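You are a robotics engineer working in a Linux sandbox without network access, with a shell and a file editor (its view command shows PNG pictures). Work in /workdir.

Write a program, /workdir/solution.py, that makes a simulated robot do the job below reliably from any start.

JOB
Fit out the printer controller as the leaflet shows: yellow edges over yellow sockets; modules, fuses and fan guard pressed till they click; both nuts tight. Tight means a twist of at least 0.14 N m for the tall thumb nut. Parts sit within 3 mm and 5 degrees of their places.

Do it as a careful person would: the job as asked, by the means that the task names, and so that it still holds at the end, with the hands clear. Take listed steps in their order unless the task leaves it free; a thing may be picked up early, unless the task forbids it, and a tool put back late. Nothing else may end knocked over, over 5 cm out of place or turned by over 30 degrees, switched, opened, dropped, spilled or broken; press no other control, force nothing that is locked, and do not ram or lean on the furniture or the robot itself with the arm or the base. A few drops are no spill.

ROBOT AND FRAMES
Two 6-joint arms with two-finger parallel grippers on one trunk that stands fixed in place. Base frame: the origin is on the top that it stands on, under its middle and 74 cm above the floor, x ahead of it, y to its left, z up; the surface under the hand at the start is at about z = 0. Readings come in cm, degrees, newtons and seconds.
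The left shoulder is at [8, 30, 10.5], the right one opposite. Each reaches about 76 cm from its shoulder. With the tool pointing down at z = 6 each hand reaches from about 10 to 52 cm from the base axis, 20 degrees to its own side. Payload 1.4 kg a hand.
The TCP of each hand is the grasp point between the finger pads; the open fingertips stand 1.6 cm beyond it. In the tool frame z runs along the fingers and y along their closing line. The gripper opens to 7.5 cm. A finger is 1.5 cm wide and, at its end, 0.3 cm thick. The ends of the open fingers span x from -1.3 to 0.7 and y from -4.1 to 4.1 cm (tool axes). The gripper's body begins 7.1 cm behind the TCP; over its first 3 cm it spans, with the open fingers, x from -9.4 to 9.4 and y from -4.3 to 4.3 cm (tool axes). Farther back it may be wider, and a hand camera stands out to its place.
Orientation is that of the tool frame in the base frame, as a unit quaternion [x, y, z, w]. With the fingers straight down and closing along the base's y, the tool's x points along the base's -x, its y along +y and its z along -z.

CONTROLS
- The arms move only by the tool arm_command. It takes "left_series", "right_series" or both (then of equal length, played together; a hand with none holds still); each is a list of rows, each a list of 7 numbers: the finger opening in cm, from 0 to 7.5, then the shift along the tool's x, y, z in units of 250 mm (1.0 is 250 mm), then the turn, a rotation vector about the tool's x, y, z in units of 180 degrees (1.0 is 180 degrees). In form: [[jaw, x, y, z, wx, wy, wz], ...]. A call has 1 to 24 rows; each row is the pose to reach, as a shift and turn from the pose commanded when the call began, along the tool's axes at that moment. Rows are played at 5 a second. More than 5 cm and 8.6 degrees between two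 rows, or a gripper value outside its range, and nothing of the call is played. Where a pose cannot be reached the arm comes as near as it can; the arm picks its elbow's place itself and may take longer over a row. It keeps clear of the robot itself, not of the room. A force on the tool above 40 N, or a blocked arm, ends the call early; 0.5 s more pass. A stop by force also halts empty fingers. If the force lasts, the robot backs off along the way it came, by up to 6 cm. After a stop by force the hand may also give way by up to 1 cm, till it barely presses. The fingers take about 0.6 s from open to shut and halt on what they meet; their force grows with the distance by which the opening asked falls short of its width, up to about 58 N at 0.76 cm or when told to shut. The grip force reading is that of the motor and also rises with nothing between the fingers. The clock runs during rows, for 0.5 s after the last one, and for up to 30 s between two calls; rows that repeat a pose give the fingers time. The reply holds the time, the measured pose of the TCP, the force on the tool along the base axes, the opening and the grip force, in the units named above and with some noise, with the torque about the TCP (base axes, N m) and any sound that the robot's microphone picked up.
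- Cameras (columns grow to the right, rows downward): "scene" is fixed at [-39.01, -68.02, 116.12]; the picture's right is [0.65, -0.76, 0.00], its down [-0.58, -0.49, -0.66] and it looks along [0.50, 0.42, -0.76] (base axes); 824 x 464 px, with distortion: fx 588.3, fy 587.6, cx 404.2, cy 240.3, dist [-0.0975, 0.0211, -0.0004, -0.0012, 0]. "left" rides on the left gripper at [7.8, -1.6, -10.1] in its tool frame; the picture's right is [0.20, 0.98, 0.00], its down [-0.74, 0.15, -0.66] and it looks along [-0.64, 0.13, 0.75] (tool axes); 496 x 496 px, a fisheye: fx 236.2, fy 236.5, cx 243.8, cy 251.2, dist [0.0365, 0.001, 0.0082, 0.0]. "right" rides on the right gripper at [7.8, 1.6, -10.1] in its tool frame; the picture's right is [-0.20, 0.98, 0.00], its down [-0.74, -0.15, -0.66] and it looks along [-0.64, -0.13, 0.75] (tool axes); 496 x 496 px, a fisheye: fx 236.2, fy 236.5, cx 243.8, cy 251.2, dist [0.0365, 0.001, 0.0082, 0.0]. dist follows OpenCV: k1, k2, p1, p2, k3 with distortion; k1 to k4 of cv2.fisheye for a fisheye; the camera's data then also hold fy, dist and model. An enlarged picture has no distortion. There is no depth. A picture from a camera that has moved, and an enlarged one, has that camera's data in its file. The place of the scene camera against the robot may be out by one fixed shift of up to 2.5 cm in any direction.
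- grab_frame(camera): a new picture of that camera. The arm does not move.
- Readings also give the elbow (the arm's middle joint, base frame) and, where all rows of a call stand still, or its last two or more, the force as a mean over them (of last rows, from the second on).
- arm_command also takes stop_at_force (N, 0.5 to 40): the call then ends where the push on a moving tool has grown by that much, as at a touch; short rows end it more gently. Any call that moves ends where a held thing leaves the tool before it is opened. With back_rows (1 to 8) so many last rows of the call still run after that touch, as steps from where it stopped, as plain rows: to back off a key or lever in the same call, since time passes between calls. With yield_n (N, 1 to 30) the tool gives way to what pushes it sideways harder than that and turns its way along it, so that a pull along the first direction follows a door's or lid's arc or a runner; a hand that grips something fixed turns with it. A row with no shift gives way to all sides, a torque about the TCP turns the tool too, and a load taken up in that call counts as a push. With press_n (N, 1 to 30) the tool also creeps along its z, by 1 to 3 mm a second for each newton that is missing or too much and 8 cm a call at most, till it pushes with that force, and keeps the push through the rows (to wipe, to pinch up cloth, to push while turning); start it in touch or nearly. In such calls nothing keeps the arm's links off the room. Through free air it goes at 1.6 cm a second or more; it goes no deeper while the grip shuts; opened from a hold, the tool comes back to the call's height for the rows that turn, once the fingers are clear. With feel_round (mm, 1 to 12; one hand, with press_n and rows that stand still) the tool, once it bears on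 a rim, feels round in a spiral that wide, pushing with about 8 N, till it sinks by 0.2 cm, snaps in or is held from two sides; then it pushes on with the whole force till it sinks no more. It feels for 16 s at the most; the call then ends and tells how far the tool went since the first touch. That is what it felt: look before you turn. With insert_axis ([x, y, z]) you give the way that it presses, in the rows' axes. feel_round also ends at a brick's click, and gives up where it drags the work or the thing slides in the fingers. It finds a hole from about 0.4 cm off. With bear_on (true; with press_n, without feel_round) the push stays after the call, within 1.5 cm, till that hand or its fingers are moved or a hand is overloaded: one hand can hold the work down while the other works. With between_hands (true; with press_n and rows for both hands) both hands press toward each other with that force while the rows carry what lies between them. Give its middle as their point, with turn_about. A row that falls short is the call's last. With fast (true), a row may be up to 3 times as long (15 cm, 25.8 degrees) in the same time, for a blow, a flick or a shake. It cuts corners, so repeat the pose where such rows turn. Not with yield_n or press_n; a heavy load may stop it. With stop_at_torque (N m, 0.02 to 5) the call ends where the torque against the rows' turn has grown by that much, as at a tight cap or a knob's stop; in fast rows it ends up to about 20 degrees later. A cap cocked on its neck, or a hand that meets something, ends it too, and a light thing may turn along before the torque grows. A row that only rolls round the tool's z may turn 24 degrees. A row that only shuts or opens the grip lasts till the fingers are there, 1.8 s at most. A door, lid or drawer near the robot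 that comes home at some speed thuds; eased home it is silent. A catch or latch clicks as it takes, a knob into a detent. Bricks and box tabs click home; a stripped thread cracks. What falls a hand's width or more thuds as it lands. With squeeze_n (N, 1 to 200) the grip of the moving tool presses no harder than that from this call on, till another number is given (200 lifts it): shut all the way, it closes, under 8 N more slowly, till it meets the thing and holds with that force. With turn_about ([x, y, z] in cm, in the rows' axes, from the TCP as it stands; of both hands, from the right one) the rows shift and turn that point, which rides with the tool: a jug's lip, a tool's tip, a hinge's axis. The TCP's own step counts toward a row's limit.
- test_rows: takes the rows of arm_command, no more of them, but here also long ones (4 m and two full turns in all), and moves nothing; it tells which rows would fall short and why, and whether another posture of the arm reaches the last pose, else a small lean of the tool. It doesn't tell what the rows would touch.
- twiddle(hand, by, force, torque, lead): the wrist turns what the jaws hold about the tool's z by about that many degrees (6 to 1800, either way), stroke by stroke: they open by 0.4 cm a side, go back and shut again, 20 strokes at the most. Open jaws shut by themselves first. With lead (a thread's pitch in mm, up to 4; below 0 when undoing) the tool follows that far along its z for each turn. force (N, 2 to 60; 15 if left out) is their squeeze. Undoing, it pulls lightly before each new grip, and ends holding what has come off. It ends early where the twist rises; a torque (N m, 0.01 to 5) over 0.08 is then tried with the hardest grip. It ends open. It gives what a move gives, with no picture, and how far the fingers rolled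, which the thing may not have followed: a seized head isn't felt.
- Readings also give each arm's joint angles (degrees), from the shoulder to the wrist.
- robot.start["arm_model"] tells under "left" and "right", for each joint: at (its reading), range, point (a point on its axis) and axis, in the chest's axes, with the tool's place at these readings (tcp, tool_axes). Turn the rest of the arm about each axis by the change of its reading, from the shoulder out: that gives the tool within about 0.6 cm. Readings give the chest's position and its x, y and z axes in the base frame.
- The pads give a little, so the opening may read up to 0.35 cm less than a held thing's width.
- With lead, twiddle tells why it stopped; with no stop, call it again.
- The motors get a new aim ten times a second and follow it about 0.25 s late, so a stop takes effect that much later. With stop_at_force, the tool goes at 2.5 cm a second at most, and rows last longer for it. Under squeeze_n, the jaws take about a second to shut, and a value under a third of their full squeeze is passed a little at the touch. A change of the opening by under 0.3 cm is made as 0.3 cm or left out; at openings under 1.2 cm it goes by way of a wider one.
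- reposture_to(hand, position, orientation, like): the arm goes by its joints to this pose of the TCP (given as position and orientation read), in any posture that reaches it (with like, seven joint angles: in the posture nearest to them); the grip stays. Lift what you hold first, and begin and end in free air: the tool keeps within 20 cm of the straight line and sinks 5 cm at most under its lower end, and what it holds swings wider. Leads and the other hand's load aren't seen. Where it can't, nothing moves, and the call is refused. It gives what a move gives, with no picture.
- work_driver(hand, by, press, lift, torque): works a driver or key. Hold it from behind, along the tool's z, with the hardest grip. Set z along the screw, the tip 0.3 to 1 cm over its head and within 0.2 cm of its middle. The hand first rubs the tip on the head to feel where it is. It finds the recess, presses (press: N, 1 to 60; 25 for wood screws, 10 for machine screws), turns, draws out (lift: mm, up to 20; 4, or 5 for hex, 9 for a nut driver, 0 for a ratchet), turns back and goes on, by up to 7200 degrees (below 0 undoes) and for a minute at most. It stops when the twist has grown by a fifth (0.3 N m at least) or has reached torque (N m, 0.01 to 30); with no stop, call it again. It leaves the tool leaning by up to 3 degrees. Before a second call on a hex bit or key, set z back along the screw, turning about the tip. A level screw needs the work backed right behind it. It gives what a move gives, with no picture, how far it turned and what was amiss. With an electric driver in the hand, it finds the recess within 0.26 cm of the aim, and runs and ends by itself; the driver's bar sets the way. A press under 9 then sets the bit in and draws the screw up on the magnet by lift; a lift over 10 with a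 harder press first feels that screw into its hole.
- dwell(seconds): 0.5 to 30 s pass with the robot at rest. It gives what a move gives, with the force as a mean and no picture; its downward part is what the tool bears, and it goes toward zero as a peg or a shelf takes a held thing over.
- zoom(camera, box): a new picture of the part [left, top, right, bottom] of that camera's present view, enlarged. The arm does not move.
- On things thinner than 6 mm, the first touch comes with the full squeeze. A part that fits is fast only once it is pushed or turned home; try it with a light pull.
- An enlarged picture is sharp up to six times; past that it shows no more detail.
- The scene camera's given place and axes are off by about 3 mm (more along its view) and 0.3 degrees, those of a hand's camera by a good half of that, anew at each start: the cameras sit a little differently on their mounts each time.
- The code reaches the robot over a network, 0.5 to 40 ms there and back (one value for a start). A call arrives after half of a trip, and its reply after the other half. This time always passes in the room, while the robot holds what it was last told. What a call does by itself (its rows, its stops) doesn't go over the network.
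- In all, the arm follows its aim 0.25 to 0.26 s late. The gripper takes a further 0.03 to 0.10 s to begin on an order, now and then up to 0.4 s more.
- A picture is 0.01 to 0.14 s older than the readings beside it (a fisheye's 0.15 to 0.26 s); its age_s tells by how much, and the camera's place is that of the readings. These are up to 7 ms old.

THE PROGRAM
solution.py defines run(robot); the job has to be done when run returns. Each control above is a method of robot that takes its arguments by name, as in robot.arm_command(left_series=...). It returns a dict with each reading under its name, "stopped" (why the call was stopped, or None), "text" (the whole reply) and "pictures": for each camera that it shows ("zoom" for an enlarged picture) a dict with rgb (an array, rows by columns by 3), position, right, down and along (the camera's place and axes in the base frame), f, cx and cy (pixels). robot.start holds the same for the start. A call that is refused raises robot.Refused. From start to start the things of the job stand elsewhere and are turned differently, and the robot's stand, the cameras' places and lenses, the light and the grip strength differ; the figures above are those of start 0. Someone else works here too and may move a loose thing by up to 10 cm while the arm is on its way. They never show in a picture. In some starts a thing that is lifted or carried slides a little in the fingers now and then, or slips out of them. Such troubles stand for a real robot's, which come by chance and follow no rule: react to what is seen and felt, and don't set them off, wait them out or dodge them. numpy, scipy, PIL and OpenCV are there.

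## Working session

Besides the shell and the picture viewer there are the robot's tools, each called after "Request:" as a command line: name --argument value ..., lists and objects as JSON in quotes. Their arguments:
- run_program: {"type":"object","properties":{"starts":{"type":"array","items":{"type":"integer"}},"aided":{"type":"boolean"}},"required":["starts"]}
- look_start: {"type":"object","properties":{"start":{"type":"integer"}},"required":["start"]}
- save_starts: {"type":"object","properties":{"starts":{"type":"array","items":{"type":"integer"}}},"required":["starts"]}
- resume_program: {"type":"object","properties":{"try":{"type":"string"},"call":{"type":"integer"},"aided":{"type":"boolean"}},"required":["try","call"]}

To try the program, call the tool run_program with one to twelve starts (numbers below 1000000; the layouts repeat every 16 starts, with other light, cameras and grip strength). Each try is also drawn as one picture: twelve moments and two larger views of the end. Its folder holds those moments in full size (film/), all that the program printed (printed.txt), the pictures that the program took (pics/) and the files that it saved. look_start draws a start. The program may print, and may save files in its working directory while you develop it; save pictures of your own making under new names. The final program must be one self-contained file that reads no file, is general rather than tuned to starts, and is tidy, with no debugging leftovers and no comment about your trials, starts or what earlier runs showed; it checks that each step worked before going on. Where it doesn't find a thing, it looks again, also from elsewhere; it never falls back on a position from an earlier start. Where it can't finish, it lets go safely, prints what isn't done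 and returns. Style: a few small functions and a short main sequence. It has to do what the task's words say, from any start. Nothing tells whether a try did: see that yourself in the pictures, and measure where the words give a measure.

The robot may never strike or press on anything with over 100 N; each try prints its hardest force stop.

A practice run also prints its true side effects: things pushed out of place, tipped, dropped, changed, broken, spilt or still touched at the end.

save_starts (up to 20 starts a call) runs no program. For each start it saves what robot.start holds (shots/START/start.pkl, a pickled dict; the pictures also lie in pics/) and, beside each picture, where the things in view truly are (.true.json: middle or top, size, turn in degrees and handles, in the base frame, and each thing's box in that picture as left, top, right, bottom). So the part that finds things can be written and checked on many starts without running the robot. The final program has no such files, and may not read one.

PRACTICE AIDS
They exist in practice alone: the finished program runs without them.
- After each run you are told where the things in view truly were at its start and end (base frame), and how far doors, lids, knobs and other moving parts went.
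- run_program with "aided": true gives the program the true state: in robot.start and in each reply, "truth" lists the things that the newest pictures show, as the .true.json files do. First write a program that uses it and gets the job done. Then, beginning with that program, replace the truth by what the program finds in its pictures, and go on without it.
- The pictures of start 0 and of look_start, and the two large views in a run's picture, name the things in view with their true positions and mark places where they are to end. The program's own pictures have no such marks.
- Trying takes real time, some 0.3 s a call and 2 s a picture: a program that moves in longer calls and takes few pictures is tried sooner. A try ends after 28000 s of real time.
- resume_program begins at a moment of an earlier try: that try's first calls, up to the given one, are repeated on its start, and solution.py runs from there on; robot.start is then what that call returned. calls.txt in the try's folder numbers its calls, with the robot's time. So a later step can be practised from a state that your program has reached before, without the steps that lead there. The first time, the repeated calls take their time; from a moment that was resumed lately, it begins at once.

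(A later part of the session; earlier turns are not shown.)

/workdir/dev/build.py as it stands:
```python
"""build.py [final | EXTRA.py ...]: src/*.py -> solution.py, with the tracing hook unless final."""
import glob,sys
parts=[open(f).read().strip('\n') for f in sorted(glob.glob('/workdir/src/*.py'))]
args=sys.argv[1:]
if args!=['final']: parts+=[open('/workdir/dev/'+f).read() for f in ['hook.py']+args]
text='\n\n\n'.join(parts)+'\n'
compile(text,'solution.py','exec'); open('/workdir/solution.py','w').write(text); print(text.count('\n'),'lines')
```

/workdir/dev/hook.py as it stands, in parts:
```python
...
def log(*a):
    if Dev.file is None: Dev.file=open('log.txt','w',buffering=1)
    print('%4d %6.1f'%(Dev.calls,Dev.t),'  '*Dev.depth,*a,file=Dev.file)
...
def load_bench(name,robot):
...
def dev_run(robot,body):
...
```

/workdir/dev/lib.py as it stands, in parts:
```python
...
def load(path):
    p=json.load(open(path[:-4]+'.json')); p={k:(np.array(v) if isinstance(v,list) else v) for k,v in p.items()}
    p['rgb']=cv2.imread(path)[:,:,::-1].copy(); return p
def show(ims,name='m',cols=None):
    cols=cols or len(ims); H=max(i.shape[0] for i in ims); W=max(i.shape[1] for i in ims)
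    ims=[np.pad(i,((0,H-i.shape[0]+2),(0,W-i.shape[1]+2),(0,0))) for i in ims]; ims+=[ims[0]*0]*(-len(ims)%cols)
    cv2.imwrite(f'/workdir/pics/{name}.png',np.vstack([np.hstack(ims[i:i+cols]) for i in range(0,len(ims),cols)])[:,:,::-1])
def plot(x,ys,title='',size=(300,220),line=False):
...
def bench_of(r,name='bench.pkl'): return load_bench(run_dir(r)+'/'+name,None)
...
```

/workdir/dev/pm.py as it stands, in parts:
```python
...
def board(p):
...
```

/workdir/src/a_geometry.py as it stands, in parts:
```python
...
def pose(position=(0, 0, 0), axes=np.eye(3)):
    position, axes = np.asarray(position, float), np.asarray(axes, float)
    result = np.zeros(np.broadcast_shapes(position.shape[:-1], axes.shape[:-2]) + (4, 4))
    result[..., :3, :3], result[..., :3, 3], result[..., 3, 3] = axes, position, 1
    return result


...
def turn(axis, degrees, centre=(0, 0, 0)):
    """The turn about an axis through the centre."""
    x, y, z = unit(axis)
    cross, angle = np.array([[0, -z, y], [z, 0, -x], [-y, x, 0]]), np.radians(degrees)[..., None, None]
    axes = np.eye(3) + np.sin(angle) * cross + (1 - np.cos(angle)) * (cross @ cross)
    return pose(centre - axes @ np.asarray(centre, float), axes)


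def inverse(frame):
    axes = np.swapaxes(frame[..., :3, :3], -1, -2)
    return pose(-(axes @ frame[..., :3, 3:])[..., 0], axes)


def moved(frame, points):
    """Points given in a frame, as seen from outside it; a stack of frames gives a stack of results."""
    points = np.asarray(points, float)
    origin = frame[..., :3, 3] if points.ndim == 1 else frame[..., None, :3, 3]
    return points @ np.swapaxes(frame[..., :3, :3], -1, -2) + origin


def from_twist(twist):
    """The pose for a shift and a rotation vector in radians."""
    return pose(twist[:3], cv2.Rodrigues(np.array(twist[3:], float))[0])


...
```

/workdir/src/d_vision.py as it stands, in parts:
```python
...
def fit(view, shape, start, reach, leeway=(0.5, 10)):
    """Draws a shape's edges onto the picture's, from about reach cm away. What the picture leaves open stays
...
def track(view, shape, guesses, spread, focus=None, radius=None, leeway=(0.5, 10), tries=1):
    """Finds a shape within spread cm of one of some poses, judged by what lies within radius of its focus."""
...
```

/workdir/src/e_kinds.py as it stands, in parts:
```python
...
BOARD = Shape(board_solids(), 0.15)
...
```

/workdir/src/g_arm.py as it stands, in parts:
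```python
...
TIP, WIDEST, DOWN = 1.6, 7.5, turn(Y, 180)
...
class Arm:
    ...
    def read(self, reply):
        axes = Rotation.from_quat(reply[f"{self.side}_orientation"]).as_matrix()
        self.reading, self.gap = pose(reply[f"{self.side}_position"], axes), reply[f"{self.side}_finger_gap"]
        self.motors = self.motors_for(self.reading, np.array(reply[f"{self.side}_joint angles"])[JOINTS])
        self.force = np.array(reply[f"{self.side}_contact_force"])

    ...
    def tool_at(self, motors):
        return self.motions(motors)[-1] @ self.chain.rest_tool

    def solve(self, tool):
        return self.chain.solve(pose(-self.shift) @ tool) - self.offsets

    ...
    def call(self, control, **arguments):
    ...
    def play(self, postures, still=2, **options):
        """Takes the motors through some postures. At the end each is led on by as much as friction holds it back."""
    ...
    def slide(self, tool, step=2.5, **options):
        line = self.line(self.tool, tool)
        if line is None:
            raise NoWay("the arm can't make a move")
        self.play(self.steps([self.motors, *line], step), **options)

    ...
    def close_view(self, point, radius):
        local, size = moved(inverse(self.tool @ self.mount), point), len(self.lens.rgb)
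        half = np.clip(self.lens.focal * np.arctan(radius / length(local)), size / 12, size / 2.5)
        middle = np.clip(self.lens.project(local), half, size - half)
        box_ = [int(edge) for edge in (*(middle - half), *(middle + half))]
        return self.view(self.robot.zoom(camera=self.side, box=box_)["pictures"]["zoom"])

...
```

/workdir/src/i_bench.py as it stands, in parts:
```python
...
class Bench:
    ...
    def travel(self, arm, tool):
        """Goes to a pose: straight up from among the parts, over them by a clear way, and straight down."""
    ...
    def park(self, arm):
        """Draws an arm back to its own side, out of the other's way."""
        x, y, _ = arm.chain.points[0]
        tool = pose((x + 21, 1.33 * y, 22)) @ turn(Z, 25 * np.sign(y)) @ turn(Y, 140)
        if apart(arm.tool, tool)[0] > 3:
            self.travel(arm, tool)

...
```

```bash
cd /workdir; cat > dev/lg <<'EOF'
#!/bin/bash
# usage: lg run from to [regex to drop]
awk -v a=$2 -v b=$3 '$1>=a && $1<=b' /workdir/runs/$1/log.txt | grep -v -E "${4:-zzzz}" | sed -E 's/^ *([0-9]+) +[0-9.]+ +/\1 /; s/ +/ /g; s/0\.([0-9])/.\1/g; s/ x\([^)]*\)//g; s/ cpu [0-9.]+//; s/; the commanded pose is now.*//; s/ share / /; s/\. arm //; s/ n [0-9]+>/>/; s/ jaw / j/; s/ gap / g/; s/ grip / f/' | cut -c1-${5:-200}
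EOF
chmod +x dev/lg; dev/lg 015_start0 57 200 "~ fit|^.{14} *(look_in_hand|pick_up|fetch|find|identify|close_in|take_hold)|= (inspect|find|pick_up|close_in)"
```

```text
57 ~ search relay <[18.23 3.08 1.13 z(-1.00 .09 -.00)] .55>
57 ~ search axis driver <[16.92 3.12 1.05 z(.26 -.48 -.84)] .06>
57 ~ search radio <[16.53 3.87 1.64 z(-.08 -.92 .39)] .32>
57 ~ search thumb nut <[18.33 .54 -3.66 z(-.26 .59 .76)] .32>
57 ~ search fan <[16.27 3.84 .31 z(.97 .03 .25)] .36>
57 = identify (relay, [18.23 3.08 1.13 z(-1.00 .09 -.00)])
58 l 14 j3.27 g3.25 f0 p [16.94 3.18 5.35] F [ 0 0 -1] 
59 ~ track relay <[19.68 1.37 1.84 z(-.91 .41 .01)] .14>
59 ~ search relay <[18.30 2.10 .31 z(.68 -.41 .61)] .20>
59 SETBACK the part is out of sight
59 SETBACK the part is out of sight
59 SETBACK the part is out of sight
59 FAILED 4 the part is out of sight
59 STEP 6
59 fetch radio (-2.60, -1.90, 1.53)
59 inspect left radio [33.75 26.5 .6 ]
60 l 10 j3.27 g3.25 f0 p [35.06 25.86 11.31] F [-2 1 -1] 
62 ~ search radio <[33.61 26.29 .59 z(-.01 -.01 1.00)] .41>
62 ~ search axis driver <[34.63 27.88 -3.81 z(-.78 .62 -.10)] .15>
62 ~ search relay <[33.35 28.18 -1.41 z(.45 -.63 .63)] .21>
62 ~ search thumb nut <[34.61 27.34 -1.92 z(-.24 -.33 .91)] .13>
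62 ~ search fan <[32.31 26.21 .30 z(.41 .82 .39)] .09>
62 = identify (None, None)
62 inspect right radio [ 31.25 -22. .6 ]
63 r 11 j7.50 g7.50 f0 p [ 31.35 -2.06 12.17] F [-2 -1 -1] 
65 ~ search radio <[31.28 -24.95 -.65 z(.76 .55 .34)] .12>
65 ~ search axis driver <[3.94 -23.09 1.07 z(.47 -.03 -.88)] .19>
65 ~ search relay <[31.07 -22.87 1.33 z(.50 -.69 -.52)] .23>
65 ~ search thumb nut <[31.86 -25.46 .82 z(-.11 .99 -.01)] .67>
65 ~ search fan <[33.48 -23.34 -3.37 z(.70 .10 .71)] .44>
65 = identify (thumb nut, [31.86 -25.46 .82 z(-.11 .99 -.01)])
65 inspect right radio [18.75 -2.75 .6 ]
65 park left
66 l 8 j3.27 g3.25 f0 p [27.4 39.46 22.08] F [1 0 1] 
67 r 8 j7.50 g7.50 f0 p [19.31 -1.46 12.77] F [-1 -2 -1] 
69 ~ search radio <[18.61 .02 .69 z(-.23 -.89 -.40)] .15>
69 ~ search axis driver <[17.64 -1.76 1.37 z(.29 .31 -.91)] .18>
69 ~ search relay <[18.29 -1.41 .30 z(.87 .10 -.48)] .28>
69 ~ search thumb nut <[2.55 -2.30 .86 z(-.95 .30 -.07)] .60>
69 ~ search fan <[19.15 -1.32 -1.52 z(.24 .86 .45)] .53>
69 = identify (thumb nut, [2.55 -2.30 .86 z(-.95 .30 -.07)])
69 inspect left radio [48.5 13.5 .6]
69 park right
70 r 14 j7.50 g7.50 f0 p [ 26.15 -4.28 23.59] F [0 1 1] 
71 l 19 j3.27 g3.25 f0 p [46.01 11.13 11.09] F [-4 2 -2] 
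73 ~ search radio <[48.47 12.02 3.63 z(.61 .66 .44)] .08>
73 ~ search axis driver <[49.77 13.79 2.54 z(.29 -.28 -.92)] .02>
73 ~ search relay <[49.66 14.20 1.14 z(-.02 -.20 .98)] .25>
73 ~ search thumb nut <[5.86 13.82 -1.83 z(-.01 -.15 .99)] .20>
73 ~ search fan <[51.26 12.97 .11 z(-.92 .40 -.02)] .17>
73 = identify (None, None)
73 inspect right radio [10. -6.25 .6 ]
73 park left
74 l 19 j3.27 g3.25 f0 p [27.38 39.62 22.14] F [ 0 -1 2] 
75 r 18 j7.50 g7.50 f0 p [13.14 -4.85 12.8 ] F [-1 -2 -1] 
77 ~ search radio <[8.91 -5.26 -.80 z(.99 .10 .08)] .13>
77 ~ search axis driver <[11.67 -5.69 1.96 z(-.06 .53 -.85)] .18>
77 ~ search relay <[9.12 -6.76 .93 z(.83 .54 .11)] .14>
77 ~ search thumb nut <[11.84 -7.66 .29 z(-.16 .83 .54)] .46>
77 ~ search fan <[1.47 -5.93 .15 z(.01 -.01 1.00)] .73>
77 = identify (fan, [1.47 -5.93 .15 z(.01 -.01 1.00)])
77 inspect left radio [33. 45. .6]
78 l 8 j3.27 g3.25 f0 p [34.45 44.11 11.03] F [-2 0 -1] 
80 ~ search radio <[33.43 44.35 -.12 z(-.19 .95 -.25)] .08>
80 ~ search axis driver <[32.21 46.74 .94 z(.36 -.91 -.19)] .60>
80 ~ search relay <[32.44 47.09 -.43 z(.36 -.92 -.16)] .47>
80 ~ search thumb nut <[32.89 45.64 -.58 z(-.29 -.18 .94)] .12>
80 ~ search fan <[33.67 47.34 .28 z(.36 -.92 -.13)] .18>
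80 = identify (axis driver, [32.21 46.74 .94 z(.36 -.91 -.19)])
80 inspect left radio [41.25 7.75 .6 ]
80 park right
81 r 18 j7.50 g7.50 f0 p [ 26.44 -4.42 23.81] F [1 0 1] 
82 l 12 j3.27 g3.25 f0 p [4.47 8.48 11.09] F [-3 2 -1] 
84 ~ search radio <[42.41 9.28 -.99 z(.12 -.69 -.71)] .14>
84 ~ search axis driver <[41.79 9.63 .79 z(-.23 -.96 -.18)] .60>
84 ~ search relay <[42.41 1.01 -.50 z(-.07 -.98 -.18)] .27>
84 ~ search thumb nut <[42.63 8.42 -1.49 z(-.51 .07 .86)] .08>
84 ~ search fan <[4.91 9.28 1.01 z(.83 -.38 .42)] .06>
84 = identify (axis driver, [41.79 9.63 .79 z(-.23 -.96 -.18)])
84 inspect left radio [1.5 1.75 .6 ]
84 park right
85 l 14 j3.27 g3.25 f0 p [12.31 3.38 11.41] F [ 1 -2 2] 
87 ~ search radio <[12.09 -.45 .17 z(-1.00 -.01 .00)] .27>
87 ~ search axis driver <[11.15 -.23 .50 z(-.22 -.56 -.80)] .13>
87 ~ search relay <[12.02 .51 1.18 z(-1.00 .02 -.02)] .47>
87 ~ search thumb nut <[1.55 -.08 .74 z(.06 .59 .80)] .38>
87 ~ search fan <[9.64 -.58 1.77 z(1.00 -.04 -.07)] .25>
87 = identify (relay, [12.02 .51 1.18 z(-1.00 .02 -.02)])
87 inspect left radio [7. 6.25 .6 ]
88 l 4 j3.27 g3.25 f0 p [ 8.87 6.09 11.65] F [-2 2 -1] 
90 ~ search radio <[7.50 6.11 -2.13 z(-.79 -.50 -.34)] .10>
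90 ~ search axis driver <[7.43 5.25 1.29 z(-.28 .92 -.26)] .54>
90 ~ search relay <[7.56 5.59 2.30 z(-.27 .91 -.32)] .47>
90 ~ search thumb nut <[6.24 5.77 -.88 z(.30 .41 .86)] .14>
90 ~ search fan <[6.17 7.72 .75 z(.99 -.09 -.12)] .24>
90 = identify (axis driver, [7.43 5.25 1.29 z(-.28 .92 -.26)])
90 chart_anew 
90 sweep 
90 park right
91 l 14 j3.27 g3.25 f0 p [42. 36.51 21.09] F [-2 0 -2] 
93 l 8 j3.27 g3.25 f0 p [32.88 24.85 23.51] F [ 1 -1 1] 
95 l 12 j3.27 g3.25 f0 p [19.38 5.08 18.34] F [1 0 2] 
97 l 21 j3.27 g3.25 f0 p [22.5 1.29 14.22] F [2 0 1] 
99 l 17 j3.27 g3.25 f0 p [39.81 63.14 18.04] F [-3 -2 -2] 
100 park left
101 l 16 j3.27 g3.25 f0 p [27.49 39.52 22.11] F [1 1 1] 
102 r 12 j7.50 g7.50 f0 p [ 21.13 -44.34 2.56] F [ 0 -1 0] 
103 r 12 j7.50 g7.50 f0 p [ 16.72 -48.42 2.6 ] F [1 0 1] 
105 r 10 j7.50 g7.50 f0 p [ 4.03 -43.2 2.33] F [-1 2 -1] 
107 r 13 j7.50 g7.50 f0 p [ 1.28 -62.05 21.81] F [ 0 2 -2] 
109 r 9 j7.50 g7.50 f0 p [ 36.99 -61.7 23.24] F [ 2 -2 2] 
111 r 12 j7.50 g7.50 f0 p [ 38.52 -26.05 24.64] F [ 2 -1 0] 
112 inspect left radio [33.75 26.25 .6 ]
113 l 8 j3.27 g3.25 f0 p [33.8 26.37 12.18] F [-2 -1 -2] 
115 ~ search radio <[33.80 26.30 .33 z(-.00 -.02 1.00)] .51>
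115 ~ search axis driver <[34.77 25.86 -.18 z(-.86 .43 -.28)] .25>
115 ~ search relay <[33.18 27.06 -.26 z(.85 -.43 .31)] .15>
115 ~ search thumb nut <[34.87 26.50 -1.06 z(-.42 -.13 .90)] .10>
115 ~ search fan <[34.04 26.15 1.07 z(-.80 -.46 -.38)] .02>
115 = identify (radio, [33.80 26.30 .33 z(-.00 -.02 1.00)])
116 l 12 j4.29 g4.25 f0 p [34.26 25.97 5.77] F [ 0 -1 0] 
117 ~ track radio <[33.78 26.16 .50 z(-.00 -.00 1.00)] .45>
118 l 3 j4.29 g4.25 f0 p [34.41 25.94 4.79] F [ 1 -1 1] 
119 ~ track radio <[33.63 26.16 .53 z(-.01 .00 1.00)] .44>
120 l 3 j4.29 g4.25 f0 p [34.02 26.06 4.94] F [ 1 -1 -1] 
121 ~ track radio <[33.57 26.23 .58 z(-.00 -.01 1.00)] .45>
122 l 3 j4.29 g4.25 f0 p [34.15 26.05 3.11] F [1 0 1] 
123 l 2 j.00 g1.82 f58 p [34.23 25.99 3.1 ] F [1 1 5] 
123 SETBACK the fingers didn't meet the part
123 SETBACK the fingers didn't meet the part
123 SETBACK the fingers didn't meet the part
123 FAILED 6 the fingers didn't meet the part
123 STEP 7
123 fetch green fuse (-3.60, -5.60, 1.53)
123 inspect left green fuse [42.75 16.25 .6 ]
123 park right
124 r 16 j7.50 g7.50 f0 p [ 26.41 -4.26 23.67] F [1 0 1] 
125 l 7 j.00 g1.82 f58 p [4.63 18.95 12.25] F [-2 0 1] 
127 ~ search green fuse <[44.63 16.00 -.10 z(-.98 -.18 .06)] .70>
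127 = identify (green fuse, [44.63 16.00 -.10 z(-.98 -.18 .06)])
128 l 10 j3.30 g3.32 f0 p [43.57 15.48 4.59] F [-2 2 0] heard: thud
129 ~ track green fuse <[44.66 15.91 -.13 z(-.98 -.16 .06)] .66>
130 l 3 j3.30 g3.32 f0 p [43.68 15.44 3.22] F [-2 1 1] 
131 ~ track green fuse <[44.49 15.81 -.14 z(-.99 -.16 .06)] .66>
132 l 3 j3.30 g3.30 f0 p [43.46 15.41 1.65] F [ 2 2 14] 
133 l 2 j3.30 g3.30 f0 p [43.5 15.44 1.65] F [-1 2 10] 
134 l 2 j.00 g1.77 f58 p [43.56 15.45 1.65] F [ 0 0 12] 
135 l 4 j.00 g1.77 f58 p [43.97 15.34 4.35] F [-1 0 -2] 
136 ~ track green fuse <[44.92 15.78 2.57 z(-.98 -.17 .09)] .50>
136 hand_over left (-3.60, -5.60, 1.53)
137 l 13 j.00 g1.77 f58 p [36.95 16.19 12.47] F [ 1 -1 0] 
138 ~ track green fuse <[37.49 16.57 1.21 z(-.39 -.88 .28)] .64>
139 r 17 j1.90 g1.96 f0 p [32.79 1.99 14.78] F [0 0 1] 
140 ~ track green fuse <[38.39 16.96 1.86 z(-.45 -.87 .20)] .62>
141 r 4 j1.90 g1.96 f0 p [34.55 13.75 14.41] F [-2 -2 0] 
142 ~ track green fuse <[37.18 16.35 1.88 z(-.32 -.90 .29)] .49>
143 r 4 j1.90 g1.96 f0 p [34.08 13.14 14.98] F [-1 0 -2] 
144 ~ track green fuse <[38.02 16.59 1.69 z(-.39 -.89 .24)] .54>
145 r 3 j1.90 g1.96 f0 p [34.47 13.3 13.97] F [ 0 -1 1] 
146 ~ track green fuse <[38.29 16.91 1.88 z(-.45 -.87 .20)] .55>
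147 r 3 j1.90 g1.94 f0 p [35. 15.18 13.39] F [-2 -3 1] 
148 r 2 j1.90 g1.94 f0 p [35.2 15.11 13.51] F [ 0 1 -2] 
149 r 2 j.00 g.41 f58 p [35.13 15.23 13.86] F [0 0 0] 
150 l 2 j2.87 g2.87 f0 p [37.32 16.12 12.64] F [ 0 0 -1] 
151 l 5 j2.87 g2.87 f0 p [35.48 17. 17.25] F [ 0 -1 -1] 
151 = hand_over True
152 ~ track green fuse <[38.74 16.47 11.78 z(-.45 -.85 .25)] .26>
152 ~ search green fuse <[39.38 16.48 12.51 z(.50 .58 -.64)] .20>
152 SETBACK the part is out of sight
152 SETBACK the part is out of sight
152 FAILED 7 the part is out of sight
```

```bash
cd /workdir; sed -i 's/s\/0\\.(\[0-9\])\/.\\1\/g/s\/\\b0\\.([0-9])\/.\\1\/g/' dev/lg; cat dev/lg | tail -1 | cut -c1-200; dev/lg 015_start4 40 400 "~ fit|~ search|~ track|^.{14} *(look_in_hand|pick_up|fetch|find|identify|close_in|take_hold|park|line_up)|= (inspect|find|pick_up|line_up)|arm . [0-9]+  jaw" 170| sed 's/ held.*//'
```

```text
awk -v a=$2 -v b=$3 '$1>=a && $1<=b' /workdir/runs/$1/log.txt | grep -v -E "${4:-zzzz}" | sed -E 's/^ *([0-9]+) +[0-9.]+ +/\1 /; s/ +/ /g; s/\b0\.([0-9])/.\1/g; s/ x\([^)]*\)//g; s/ cpu [0-9.]+//; s/;
53 STEP 7
53 fetch green fuse (-3.60, -5.60, 1.53)
53 inspect left green fuse [45. 12. .6]
58 = identify (green fuse, [45.99 11.10 -.25 z(-.80 .59 .04)])
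64 = close_in [46.06 11.42 -.11 z(-.80 .59 .04)]
67 hand_over left (-3.60, -5.60, 1.53)
79 = close_in [36.02 23.76 10.13 z(-.27 -.93 .25)]
82 = hand_over True
83 fit_part right [30.57 -5.67 1.53 z(.00 .00 1.00)]
86 miss [ 0. -.23 2.29] [-.08 1.2 -.99]
88 miss [.09 .03 1.01] [3.54 .08 .8 ]
90 miss [.35 .45 .76] [ 1.22 -.36 .91]
92 miss [ .07 -.16 .8 ] [-.2 .43 -.35]
94 miss [-.03 -.26 .94] [-2.21 .69 -1.13]
96 miss [-.29 -.22 .78] [-2.79 -.32 -.11]
98 miss [-.02 .2 .94] [ .13 .25 -.09]
100 miss [-.14 .45 .85] [4.29 .12 1. ]
102 r 6 {'press_n': 4} j.00 g.40 f54 p [30.44 -6.83 5.18] F [0 0 3] 
103 miss [-.27 -.72 .68] [-1.93 -.25 -.38]
105 miss [ .01 -.22 1.17] [-6.7 -.96 -.1 ]
107 miss [-.46 -.26 .61] [-1.51 1.49 -.57]
109 miss [-.11 .69 .92] [ 1.45 -.46 1.36]
111 miss [.13 .73 1.08] [ .23 -.63 1.17]
113 miss [ .1 -.13 .96] [-1.23 -.45 .11]
115 miss [-.36 -.25 .98] [-1.51 .9 -.3 ]
117 miss [-.36 -.08 .89] [-1.77 1.48 -.85]
119 miss [-.14 .45 .96] [4.44 .21 .87]
121 r 6 {'press_n': 4} j.00 g.40 f54 p [30.43 -6.56 5.12] F [ 0 -1 9] 
122 miss [-.22 -.01 .62] [-.9 .43 .79]
123 r 6 {'press_n': 15, 'feel_round': 2} j.00 g.40 f54 p [30.42 -6.56 5.08] F [ 1 0 10] the right tool went since the first touch: [.01, -.01, .0]
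124 miss [-.26 -.13 .72] [-.85 .83 1.83]
125 r 6 {'press_n': 16} j.00 g.40 f54 p [30.4 -6.57 5.01] F [-2 -2 13] 
126 r 6 {'press_n': 28} j.00 g.40 f54 p [30.31 -6.39 4.26] F [-2 -4 26] 
127 r 8 {'press_n': 1} j.00 g.40 f54 p [30.35 -6.6 4.9 ] F [0 0 1] 
128 miss [-.33 -.02 .39] [-2.01 3.13 -.41]
130 miss [-.13 .09 1.65] [-1.56 2.81 -.2 ]
132 miss [-.42 -.45 .99] [-1.39 .04 .34]
134 miss [.28 .02 1.2 ] [-1.6 -2.69 .58]
136 miss [.19 .38 .84] [.49 1.24 .35]
138 miss [-.07 .1 .9 ] [.51 1.01 .03]
140 miss [-.01 .07 .86] [ .06 -.18 .31]
141 r 6 {'press_n': 4} j.00 g.40 f54 p [30.66 -6.2 4.73] F [-1 -2 3] 
142 miss [.04 .01 .71] [ .83 -.72 .31]
143 r 6 {'press_n': 15, 'feel_round': 2} j.00 g.40 f54 p [30.64 -6.18 4.64] F [ 0 -2 11] the right tool went since the first touch: [-.02, .0, -.01]
144 miss [.03 .11 .66] [ 1.35 -.82 -0. ]
145 r 6 {'press_n': 16} j.00 g.40 f54 p [30.62 -6.18 4.57] F [-4 -5 14] 
146 r 6 {'press_n': 28} j.00 g.40 f54 p [30.48 -6.3 4.02] F [-4 -6 30] 
147 r 8 {'press_n': 1} j.00 g.40 f54 p [30.81 -6.24 4.84] F [ 0 -1 1] 
148 miss [ .23 -.01 .82] [ .35 -1.38 -.18]
150 miss [-.04 -.17 1.35] [-.35 -1.48 .17]
152 miss [-.38 .22 .8 ] [-.6 1.95 .38]
154 miss [-.56 .08 .41] [-.09 1.09 1.22]
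156 miss [-.02 .07 1.02] [.31 .71 .65]
157 r 6 {'press_n': 4} j.00 g.40 f55 p [31.09 -6.3 4.37] F [1 0 0] 
158 miss [.44 .19 .38] [ 1.34 -2.1 1. ]
162 final [-.09 .50 -1.27 z(.00 -.03 1.00)]
162 STEP 8
162 fetch red fuse (-1.00, -5.60, 1.53)
162 inspect left red fuse [46.75 7.25 .6 ]
167 = identify (red fuse, [45.81 7.58 .40 z(.93 -.36 .07)])
173 = close_in [45.79 7.53 .03 z(.93 -.37 .03)]
176 hand_over left (-1.00, -5.60, 1.53)
189 = close_in [41.90 16.47 11.90 z(.02 -.75 .67)]
192 = hand_over True
193 fit_part right [33.17 -5.67 1.53 z(.00 .00 1.00)]
196 miss [-.14 .27 1.84] [-.15 -1.2 .19]
198 miss [.17 .12 .68] [.21 .13 .28]
200 miss [-.16 -.2 .93] [ .07 .9 -.39]
202 miss [-0. -.06 .88] [ .2 .15 -.6 ]
203 r 6 {'press_n': 4} j.00 g1.82 f54 p [32.11 -6.6 4.62] F [0 0 0] 
204 miss [ .34 .36 -.07] [ .77 -1.81 -.09]
206 miss [ .12 -.05 1.6 ] [-3.3 -1.04 3.71]
208 miss [-.06 .05 1.03] [-1.11 .46 .71]
209 r 6 {'press_n': 4} j.00 g1.82 f55 p [32.24 -6.65 4.85] F [ 0 -1 1] 
210 miss [.11 .56 .3 ] [ .12 .04 -.32]
212 miss [-.19 .29 1.39] [-.06 .44 -.34]
214 miss [-.06 .08 .99] [-.15 .35 .15]
216 miss [-.06 -.37 .82] [-.45 .59 .61]
218 miss [ .06 -.33 .88] [-.16 .09 .11]
220 miss [ 0. -.02 .87] [-.32 -.23 .14]
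221 r 6 {'press_n': 4} j.00 g1.82 f54 p [32.27 -6.48 4.92] F [1 1 0] 
222 miss [.22 .34 .22] [ .24 -.48 -.06]
224 miss [-.03 .07 1.42] [ .23 -.2 -.63]
226 miss [.1 .16 .82] [-.49 -.21 .69]
228 miss [-.09 -.37 .98] [-1.41 .5 1.6 ]
230 miss [-.11 -.17 .94] [ .57 .05 -.62]
232 miss [.12 .06 .94] [ 1.78 -.24 -1.51]
234 miss [ .29 -.16 .9 ] [ .26 -.09 .21]
236 miss [ .05 -.16 .89] [-1.07 .15 1.28]
238 miss [-.24 -.32 1.03] [-.66 .02 .62]
240 r 6 {'press_n': 4} j.00 g1.82 f54 p [32.05 -6.61 4.81] F [2 0 1] 
241 miss [.42 .71 .06] [ 1.84 -1. -.94]
245 final [-.22 -.07 -.32 z(.44 -.06 .89)]
245 STEP 4
245 fetch relay (-2.40, 5.40, 1.53)
245 inspect left relay [33.25 15.5 .6 ]
249 = identify (relay, [32.21 16.05 .72 z(.89 -.46 -.04)])
255 = close_in [32.17 16.01 .81 z(.88 -.47 -.00)]
258 hand_over left (-2.40, 5.40, 1.53)
269 = close_in [19.78 .14 14.74 z(-.52 -.77 .37)]
272 = hand_over True
273 fit_part right [31.78 5.33 1.53 z(.00 .00 1.00)]
277 miss [-.49 .52 2.24] [-.36 -.02 .62]
279 miss [-.15 -.3 .39] [-1.14 .28 -.46]
281 miss [.1 .14 .81] [.3 .23 .11]
283 miss [.25 .42 1.06] [ 1.23 -.28 .35]
285 miss [.2 .28 1.19] [ .58 -.88 .25]
287 miss [-.02 .23 1.03] [ .13 .12 -.28]
289 miss [-.35 -.06 .72] [-.46 .62 -.11]
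291 miss [-.1 .16 .89] [.06 .23 .25]
293 r 6 {'press_n': 4} j.00 g1.45 f54 p [31.92 4.4 5.34] F [1 2 4] 
294 miss [-.03 0. .52] [ .21 -.32 .03]
295 r 6 {'press_n': 15, 'feel_round': 2} j.00 g1.45 f54 p [31.96 4.38 4.7 ] F [-1 -2 1] the right tool went since the first touch: [.03, -.02, -.57] | heard: snap | stopp
296 miss [-.01 -.01 -.08] [ .33 -.43 -.1 ]
297 r 8 {'press_n': 1} j.00 g1.45 f54 p [31.93 4.39 4.7 ] F [-1 -1 3] 
298 miss [-.12 0. .06] [ .22 -.96 -.01]
301 final [-.09 -.01 .03 z(.01 .01 1.00)]
301 STEP 6
301 fetch radio (-2.60, -1.90, 1.53)
301 inspect left radio [19.5 18.75 .6 ]
305 = identify (radio, [19.55 18.28 .20 z(.01 .01 1.00)])
311 = close_in [19.50 18.23 .18 z(.01 .01 1.00)]
314 fit_part left [31.57 -1.97 1.53 z(.00 .00 1.00)]
314 SETBACK no clear way
314 FAILED 6 no clear way
```

```bash
cd /workdir; awk '$1>=276 && $1<=294' runs/015_start4/log.txt | sed -E 's/^ *([0-9]+) +[0-9.]+ +/\1 /; s/ +/ /g; s/\b0\.([0-9])/.\1/g' | cut -c1-150
```

```text
276 . arm r 13 jaw .00 gap 1.45 grip 54 p [31.65 4.85 6.99] F [1 2 0] 
276 line_up right [31.78 5.33 1.53 z(.00 .00 1.00) x(1.00 -.00 .00)]
277 ~ fit relay <[31.33 5.83 3.78 z(-.01 -.00 1.00) x(1.00 .01 .01)] share .58 n 150>
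277 ~ track shape <[34.23 -.08 -.01 z(-.01 -.01 1.00) x(1.00 -.00 .01)] share .63 n 1426>
277 miss [-.49 .52 2.24] [-.36 -.02 .62] held [.35 .03 3.25 z(-.21 -.01 -.98) x(-.98 -.00 .21)]
278 . arm r 3 jaw .00 gap 1.45 grip 54 p [31.96 4.13 5.32] F [2 3 0] 
279 ~ fit relay <[31.59 5.13 2.18 z(.00 .01 1.00) x(1.00 -.00 -.00)] share .55 n 150>
279 ~ track shape <[34.18 .07 .19 z(-.00 -.01 1.00) x(1.00 .01 .00)] share .61 n 1241>
279 miss [-.15 -.3 .39] [-1.14 .28 -.46] held [.38 .03 3.21 z(-.21 -.00 -.98) x(-.98 -.01 .21)]
280 . arm r 2 jaw .00 gap 1.45 grip 53 p [32.21 4.74 5.98] F [3 3 1] 
281 ~ fit relay <[31.94 5.88 2.82 z(-.00 -.03 1.00) x(1.00 .01 .00)] share .61 n 149>
281 ~ track shape <[34.30 .42 .35 z(-.01 -.03 1.00) x(1.00 .01 .01)] share .61 n 1294>
281 miss [.1 .14 .81] [.3 .23 .11] held [.36 .02 3.25 z(-.21 -.00 -.98) x(-.98 -.01 .21)]
282 . arm r 2 jaw .00 gap 1.45 grip 54 p [32.16 4.79 5.97] F [ 1 0 -2] 
283 ~ fit relay <[31.89 5.87 2.85 z(-.01 -.03 1.00) x(1.00 .01 .01)] share .56 n 148>
283 ~ track shape <[34.07 .07 .23 z(-.01 -.01 1.00) x(1.00 -.00 .01)] share .61 n 1298>
283 miss [.25 .42 1.06] [ 1.23 -.28 .35] held [.34 .02 3.28 z(-.21 -.01 -.98) x(-.98 -.00 .21)]
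284 . arm r 2 jaw .00 gap 1.45 grip 54 p [31.98 4.65 5.97] F [1 0 1] 
285 ~ fit relay <[31.71 5.67 2.80 z(-.02 -.01 1.00) x(1.00 .00 .02)] share .62 n 149>
285 ~ track shape <[33.92 .01 .07 z(-.00 -.00 1.00) x(1.00 .00 .00)] share .61 n 1324>
285 miss [.2 .28 1.19] [ .58 -.88 .25] held [.32 .03 3.28 z(-.20 -.01 -.98) x(-.98 .00 .20)]
286 . arm r 2 jaw .00 gap 1.45 grip 54 p [31.79 4.61 5.83] F [-2 -2 1] 
287 ~ fit relay <[31.47 5.63 2.66 z(.00 -.01 1.00) x(1.00 -.00 -.00)] share .58 n 149>
287 ~ track shape <[33.91 .03 .04 z(.00 -.01 1.00) x(1.00 .00 -.00)] share .62 n 1279>
287 miss [-.02 .23 1.03] [ .13 .12 -.28] held [.35 .03 3.26 z(-.21 -.01 -.98) x(-.98 -.00 .21)]
288 . arm r 2 jaw .00 gap 1.45 grip 54 p [31.68 4.44 5.63] F [3 3 0] 
289 ~ fit relay <[31.38 5.45 2.48 z(.00 -.00 1.00) x(1.00 .01 -.00)] share .56 n 149>
289 ~ track shape <[34.19 .16 .19 z(-.01 -.01 1.00) x(1.00 .01 .01)] share .62 n 1269>
289 miss [-.35 -.06 .72] [-.46 .62 -.11] held [.36 .03 3.24 z(-.21 -.01 -.98) x(-.98 -.00 .21)]
290 . arm r 2 jaw .00 gap 1.45 grip 54 p [31.95 4.53 5.8 ] F [1 4 0] 
291 ~ fit relay <[31.68 5.55 2.61 z(-.00 -.01 1.00) x(1.00 .01 .00)] share .59 n 149>
291 ~ track shape <[34.22 .02 .15 z(-.01 -.01 1.00) x(1.00 .00 .01)] share .62 n 1265>
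291 miss [-.1 .16 .89] [.06 .23 .25] held [.35 .02 3.28 z(-.21 -.01 -.98) x(-.98 -.00 .21)]
292 . arm r 2 jaw .00 gap 1.45 grip 54 p [31.96 4.48 5.78] F [2 3 1] 
292 = line_up [31.79 5.39 1.72 z(-.01 -.01 1.00) x(1.00 .00 .01)]
293 . arm r 6 {'press_n': 4} jaw .00 gap 1.45 grip 54 p [31.92 4.4 5.34] F [1 2 4] 
294 ~ fit relay <[31.69 5.41 2.21 z(-.01 -.01 1.00) x(1.00 .00 .01)] share .59 n 149>
294 ~ track shape <[34.15 .04 .12 z(-.00 -.01 1.00) x(1.00 .00 .00)] share .60 n 1296>
294 miss [-.03 0. .52] [ .21 -.32 .03] held [.35 .02 3.28 z(-.21 -.01 -.98) x(-.98 -.01 .21)]
```

```bash
cd /workdir; ls runs/015_start4/*.pkl; cat > dev/r_play.py <<'EOF'
def body(robot):
    bench=load_bench('/workdir/runs/015_start4/bench7_53.pkl',robot); out=[]
    for a in bench.arms: a.read(robot.start)
    arm=bench.arms[1]; bench.park(arm.other)
    T0=pose((31,-4,10))@turn(Z,10)@DOWN@turn(Y,-10)
    bench.travel(arm,T0)
    rng=np.random.default_rng(1)
    for k in range(60):
        T=T0@from_twist(np.r_[rng.normal(size=3)*.25,rng.normal(size=3)*.012])
        arm.slide(T,1.0,still=1); e=dict(want=arm.solve(T),lead=arm.lead.copy(),m=[arm.motors.copy()],seen=[])
        for n in range(2):
            if n: arm.call('dwell',seconds=1.0); e['m'].append(arm.motors.copy())
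            view=arm.close_view(moved(bench.board,(0,0,1.5)),11)
            s=track(view,BOARD,[bench.board],1); s=fit(view,BOARD,s.frame,.05)
            e['seen'].append((arm.motors.copy(),bench.board@inverse(s.frame)@arm.tool,s.share))
        out.append(e)
    pickle.dump(out,open('play.pkl','wb'))
def run(robot): dev_run(robot,body)
EOF
python dev/build.py r_play.py
```

```text
runs/015_start4/bench4_245.pkl
runs/015_start4/bench6_301.pkl
runs/015_start4/bench7_53.pkl
runs/015_start4/bench8_162.pkl
runs/015_start4/cases.pkl
1830 lines
```

Request:
resume_program --try "015_start4" --call 53

```text
start 4: the program ran to its end; ended at 280 s after 242 calls; force stops 0; side effects: none; picture: runs/016_start4/film.png
truly, at the start (base frame, cm): controller lid middle [44.6, -26.8, 3.1], turned 1.0 degrees; cooling fan middle [29.2, -20.0, 0.5], turned 80.0 degrees; axis driver middle [33.2, 37.2, 1.3], turned 160.0 degrees; axis driver middle [12.4, 14.8, 0.7], turned -132.0 degrees; axis driver middle [20.7, 24.3, 0.7], turned 156.0 degrees; heater relay middle [33.1, 15.6, 0.8], turned 152.0 degrees; heater relay middle [41.4, 5.3, 1.2], turned 25.0 degrees; radio module middle [19.2, 18.4, 0.8], turned 87.0 degrees; red fuse middle [46.4, 7.1, 0.2], turned 68.0 degrees; green fuse middle [44.9, 11.9, 0.2], turned -127.0 degrees; fan guard middle [33.0, -37.2, 0.4], turned -49.0 degrees; tall thumb nut middle [10.6, -8.5, 1.0], turned 170.0 degrees; tall thumb nut middle [13.1, -2.5, 1.0], turned 143.0 degrees; parts pad middle [34.7, 30.5, 0.3], turned -93.0 degrees; fuse holder middle [46.0, 27.0, 0.6], turned -90.0 degrees; leaflet middle [62.7, 2.5, 13.3], turned -94.0 degrees
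truly, at the end (base frame, cm): controller lid middle [44.6, -26.8, 3.1], turned 1.0 degrees; cooling fan middle [29.2, -20.0, 0.5], turned 80.0 degrees; axis driver middle [33.2, 37.2, 1.3], turned 160.0 degrees; axis driver middle [12.4, 14.8, 0.7], turned -132.0 degrees; axis driver middle [20.7, 24.3, 0.7], turned 156.0 degrees; feed driver middle [16.2, 37.3, 0.7], turned -122.0 degrees; heater relay middle [33.1, 15.6, 0.8], turned 152.0 degrees; heater relay middle [41.4, 5.3, 1.2], turned 25.0 degrees; radio module middle [19.2, 18.4, 0.8], turned 87.0 degrees; red fuse middle [46.4, 7.1, 0.2], turned 68.0 degrees; green fuse middle [44.9, 11.9, 0.2], turned -127.0 degrees; fan guard middle [33.0, -37.2, 0.4], turned -49.0 degrees; tall thumb nut middle [10.6, -8.5, 1.0], turned 170.0 degrees; tall thumb nut middle [13.1, -2.5, 1.0], turned 143.0 degrees; parts pad middle [34.7, 30.5, 0.3], turned -93.0 degrees; fuse holder middle [46.0, 27.0, 0.6], turned -90.0 degrees
016_start4 t 280 real 339 calls 242
```

```bash
cd /workdir/dev; cat > f4.py <<'EOF'
from lib import *
out=pickle.load(open('../runs/016_start4/play.pkl','rb')); b=bench_of('015_start4','bench7_53.pkl'); arm=b.arms[1]
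m0=np.array([e['seen'][0][0] for e in out]); m1=np.array([e['seen'][1][0] for e in out])
T0=np.array([e['seen'][0][1] for e in out]); T1=np.array([e['seen'][1][1] for e in out]); want=np.array([e['want'] for e in out])
print('share',np.mean([e['seen'][0][2] for e in out]))
tip=lambda T:moved(T,3*Z)
print('pic0-pic1',(tip(T0)-tip(T1)).std(0),'motors0-1',(m0-m1).std(0))
print('motor-want',(m1-want).std(0),(tip(arm.tool_at(m1))-tip(arm.tool_at(want))).std(0))
print('true-motor tip',(tip(T1)-tip(arm.tool_at(m1))).std(0),(tip(T0)-tip(arm.tool_at(m0))).std(0),'true-want',(tip(T1)-tip(arm.tool_at(want))).std(0))
q=arm.solve(T1); q0=arm.solve(T0); print('true-motor joints',(q-m1).std(0),(q0-m0).std(0))
ims=[plot(m1[1:,j]-m1[:-1,j],[(q-m1)[1:,j],(q0-m0)[1:,j]],'j%d'%j,(240,200)) for j in range(6)]
ims+=[plot(want[1:,j]-m1[:-1,j],[(m1-want)[1:,j]],'j%d'%j,(240,200)) for j in range(6)]
show(ims,cols=6)
EOF
python f4.py
```

```text
share 0.5822055128916365
pic0-pic1 [0.14 0.15 0.06] motors0-1 [0.04 0.06 0.08 0.14 0.11 0.14]
motor-want [0.1  0.17 0.27 0.27 0.26 0.22] [0.11 0.11 0.1 ]
true-motor tip [0.06 0.05 0.03] [0.13 0.12 0.07] true-want [0.11 0.12 0.1 ]
true-motor joints [0.12 0.06 0.06 0.05 0.1  0.06] [0.15 0.19 0.19 0.39 0.36 0.35]
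```

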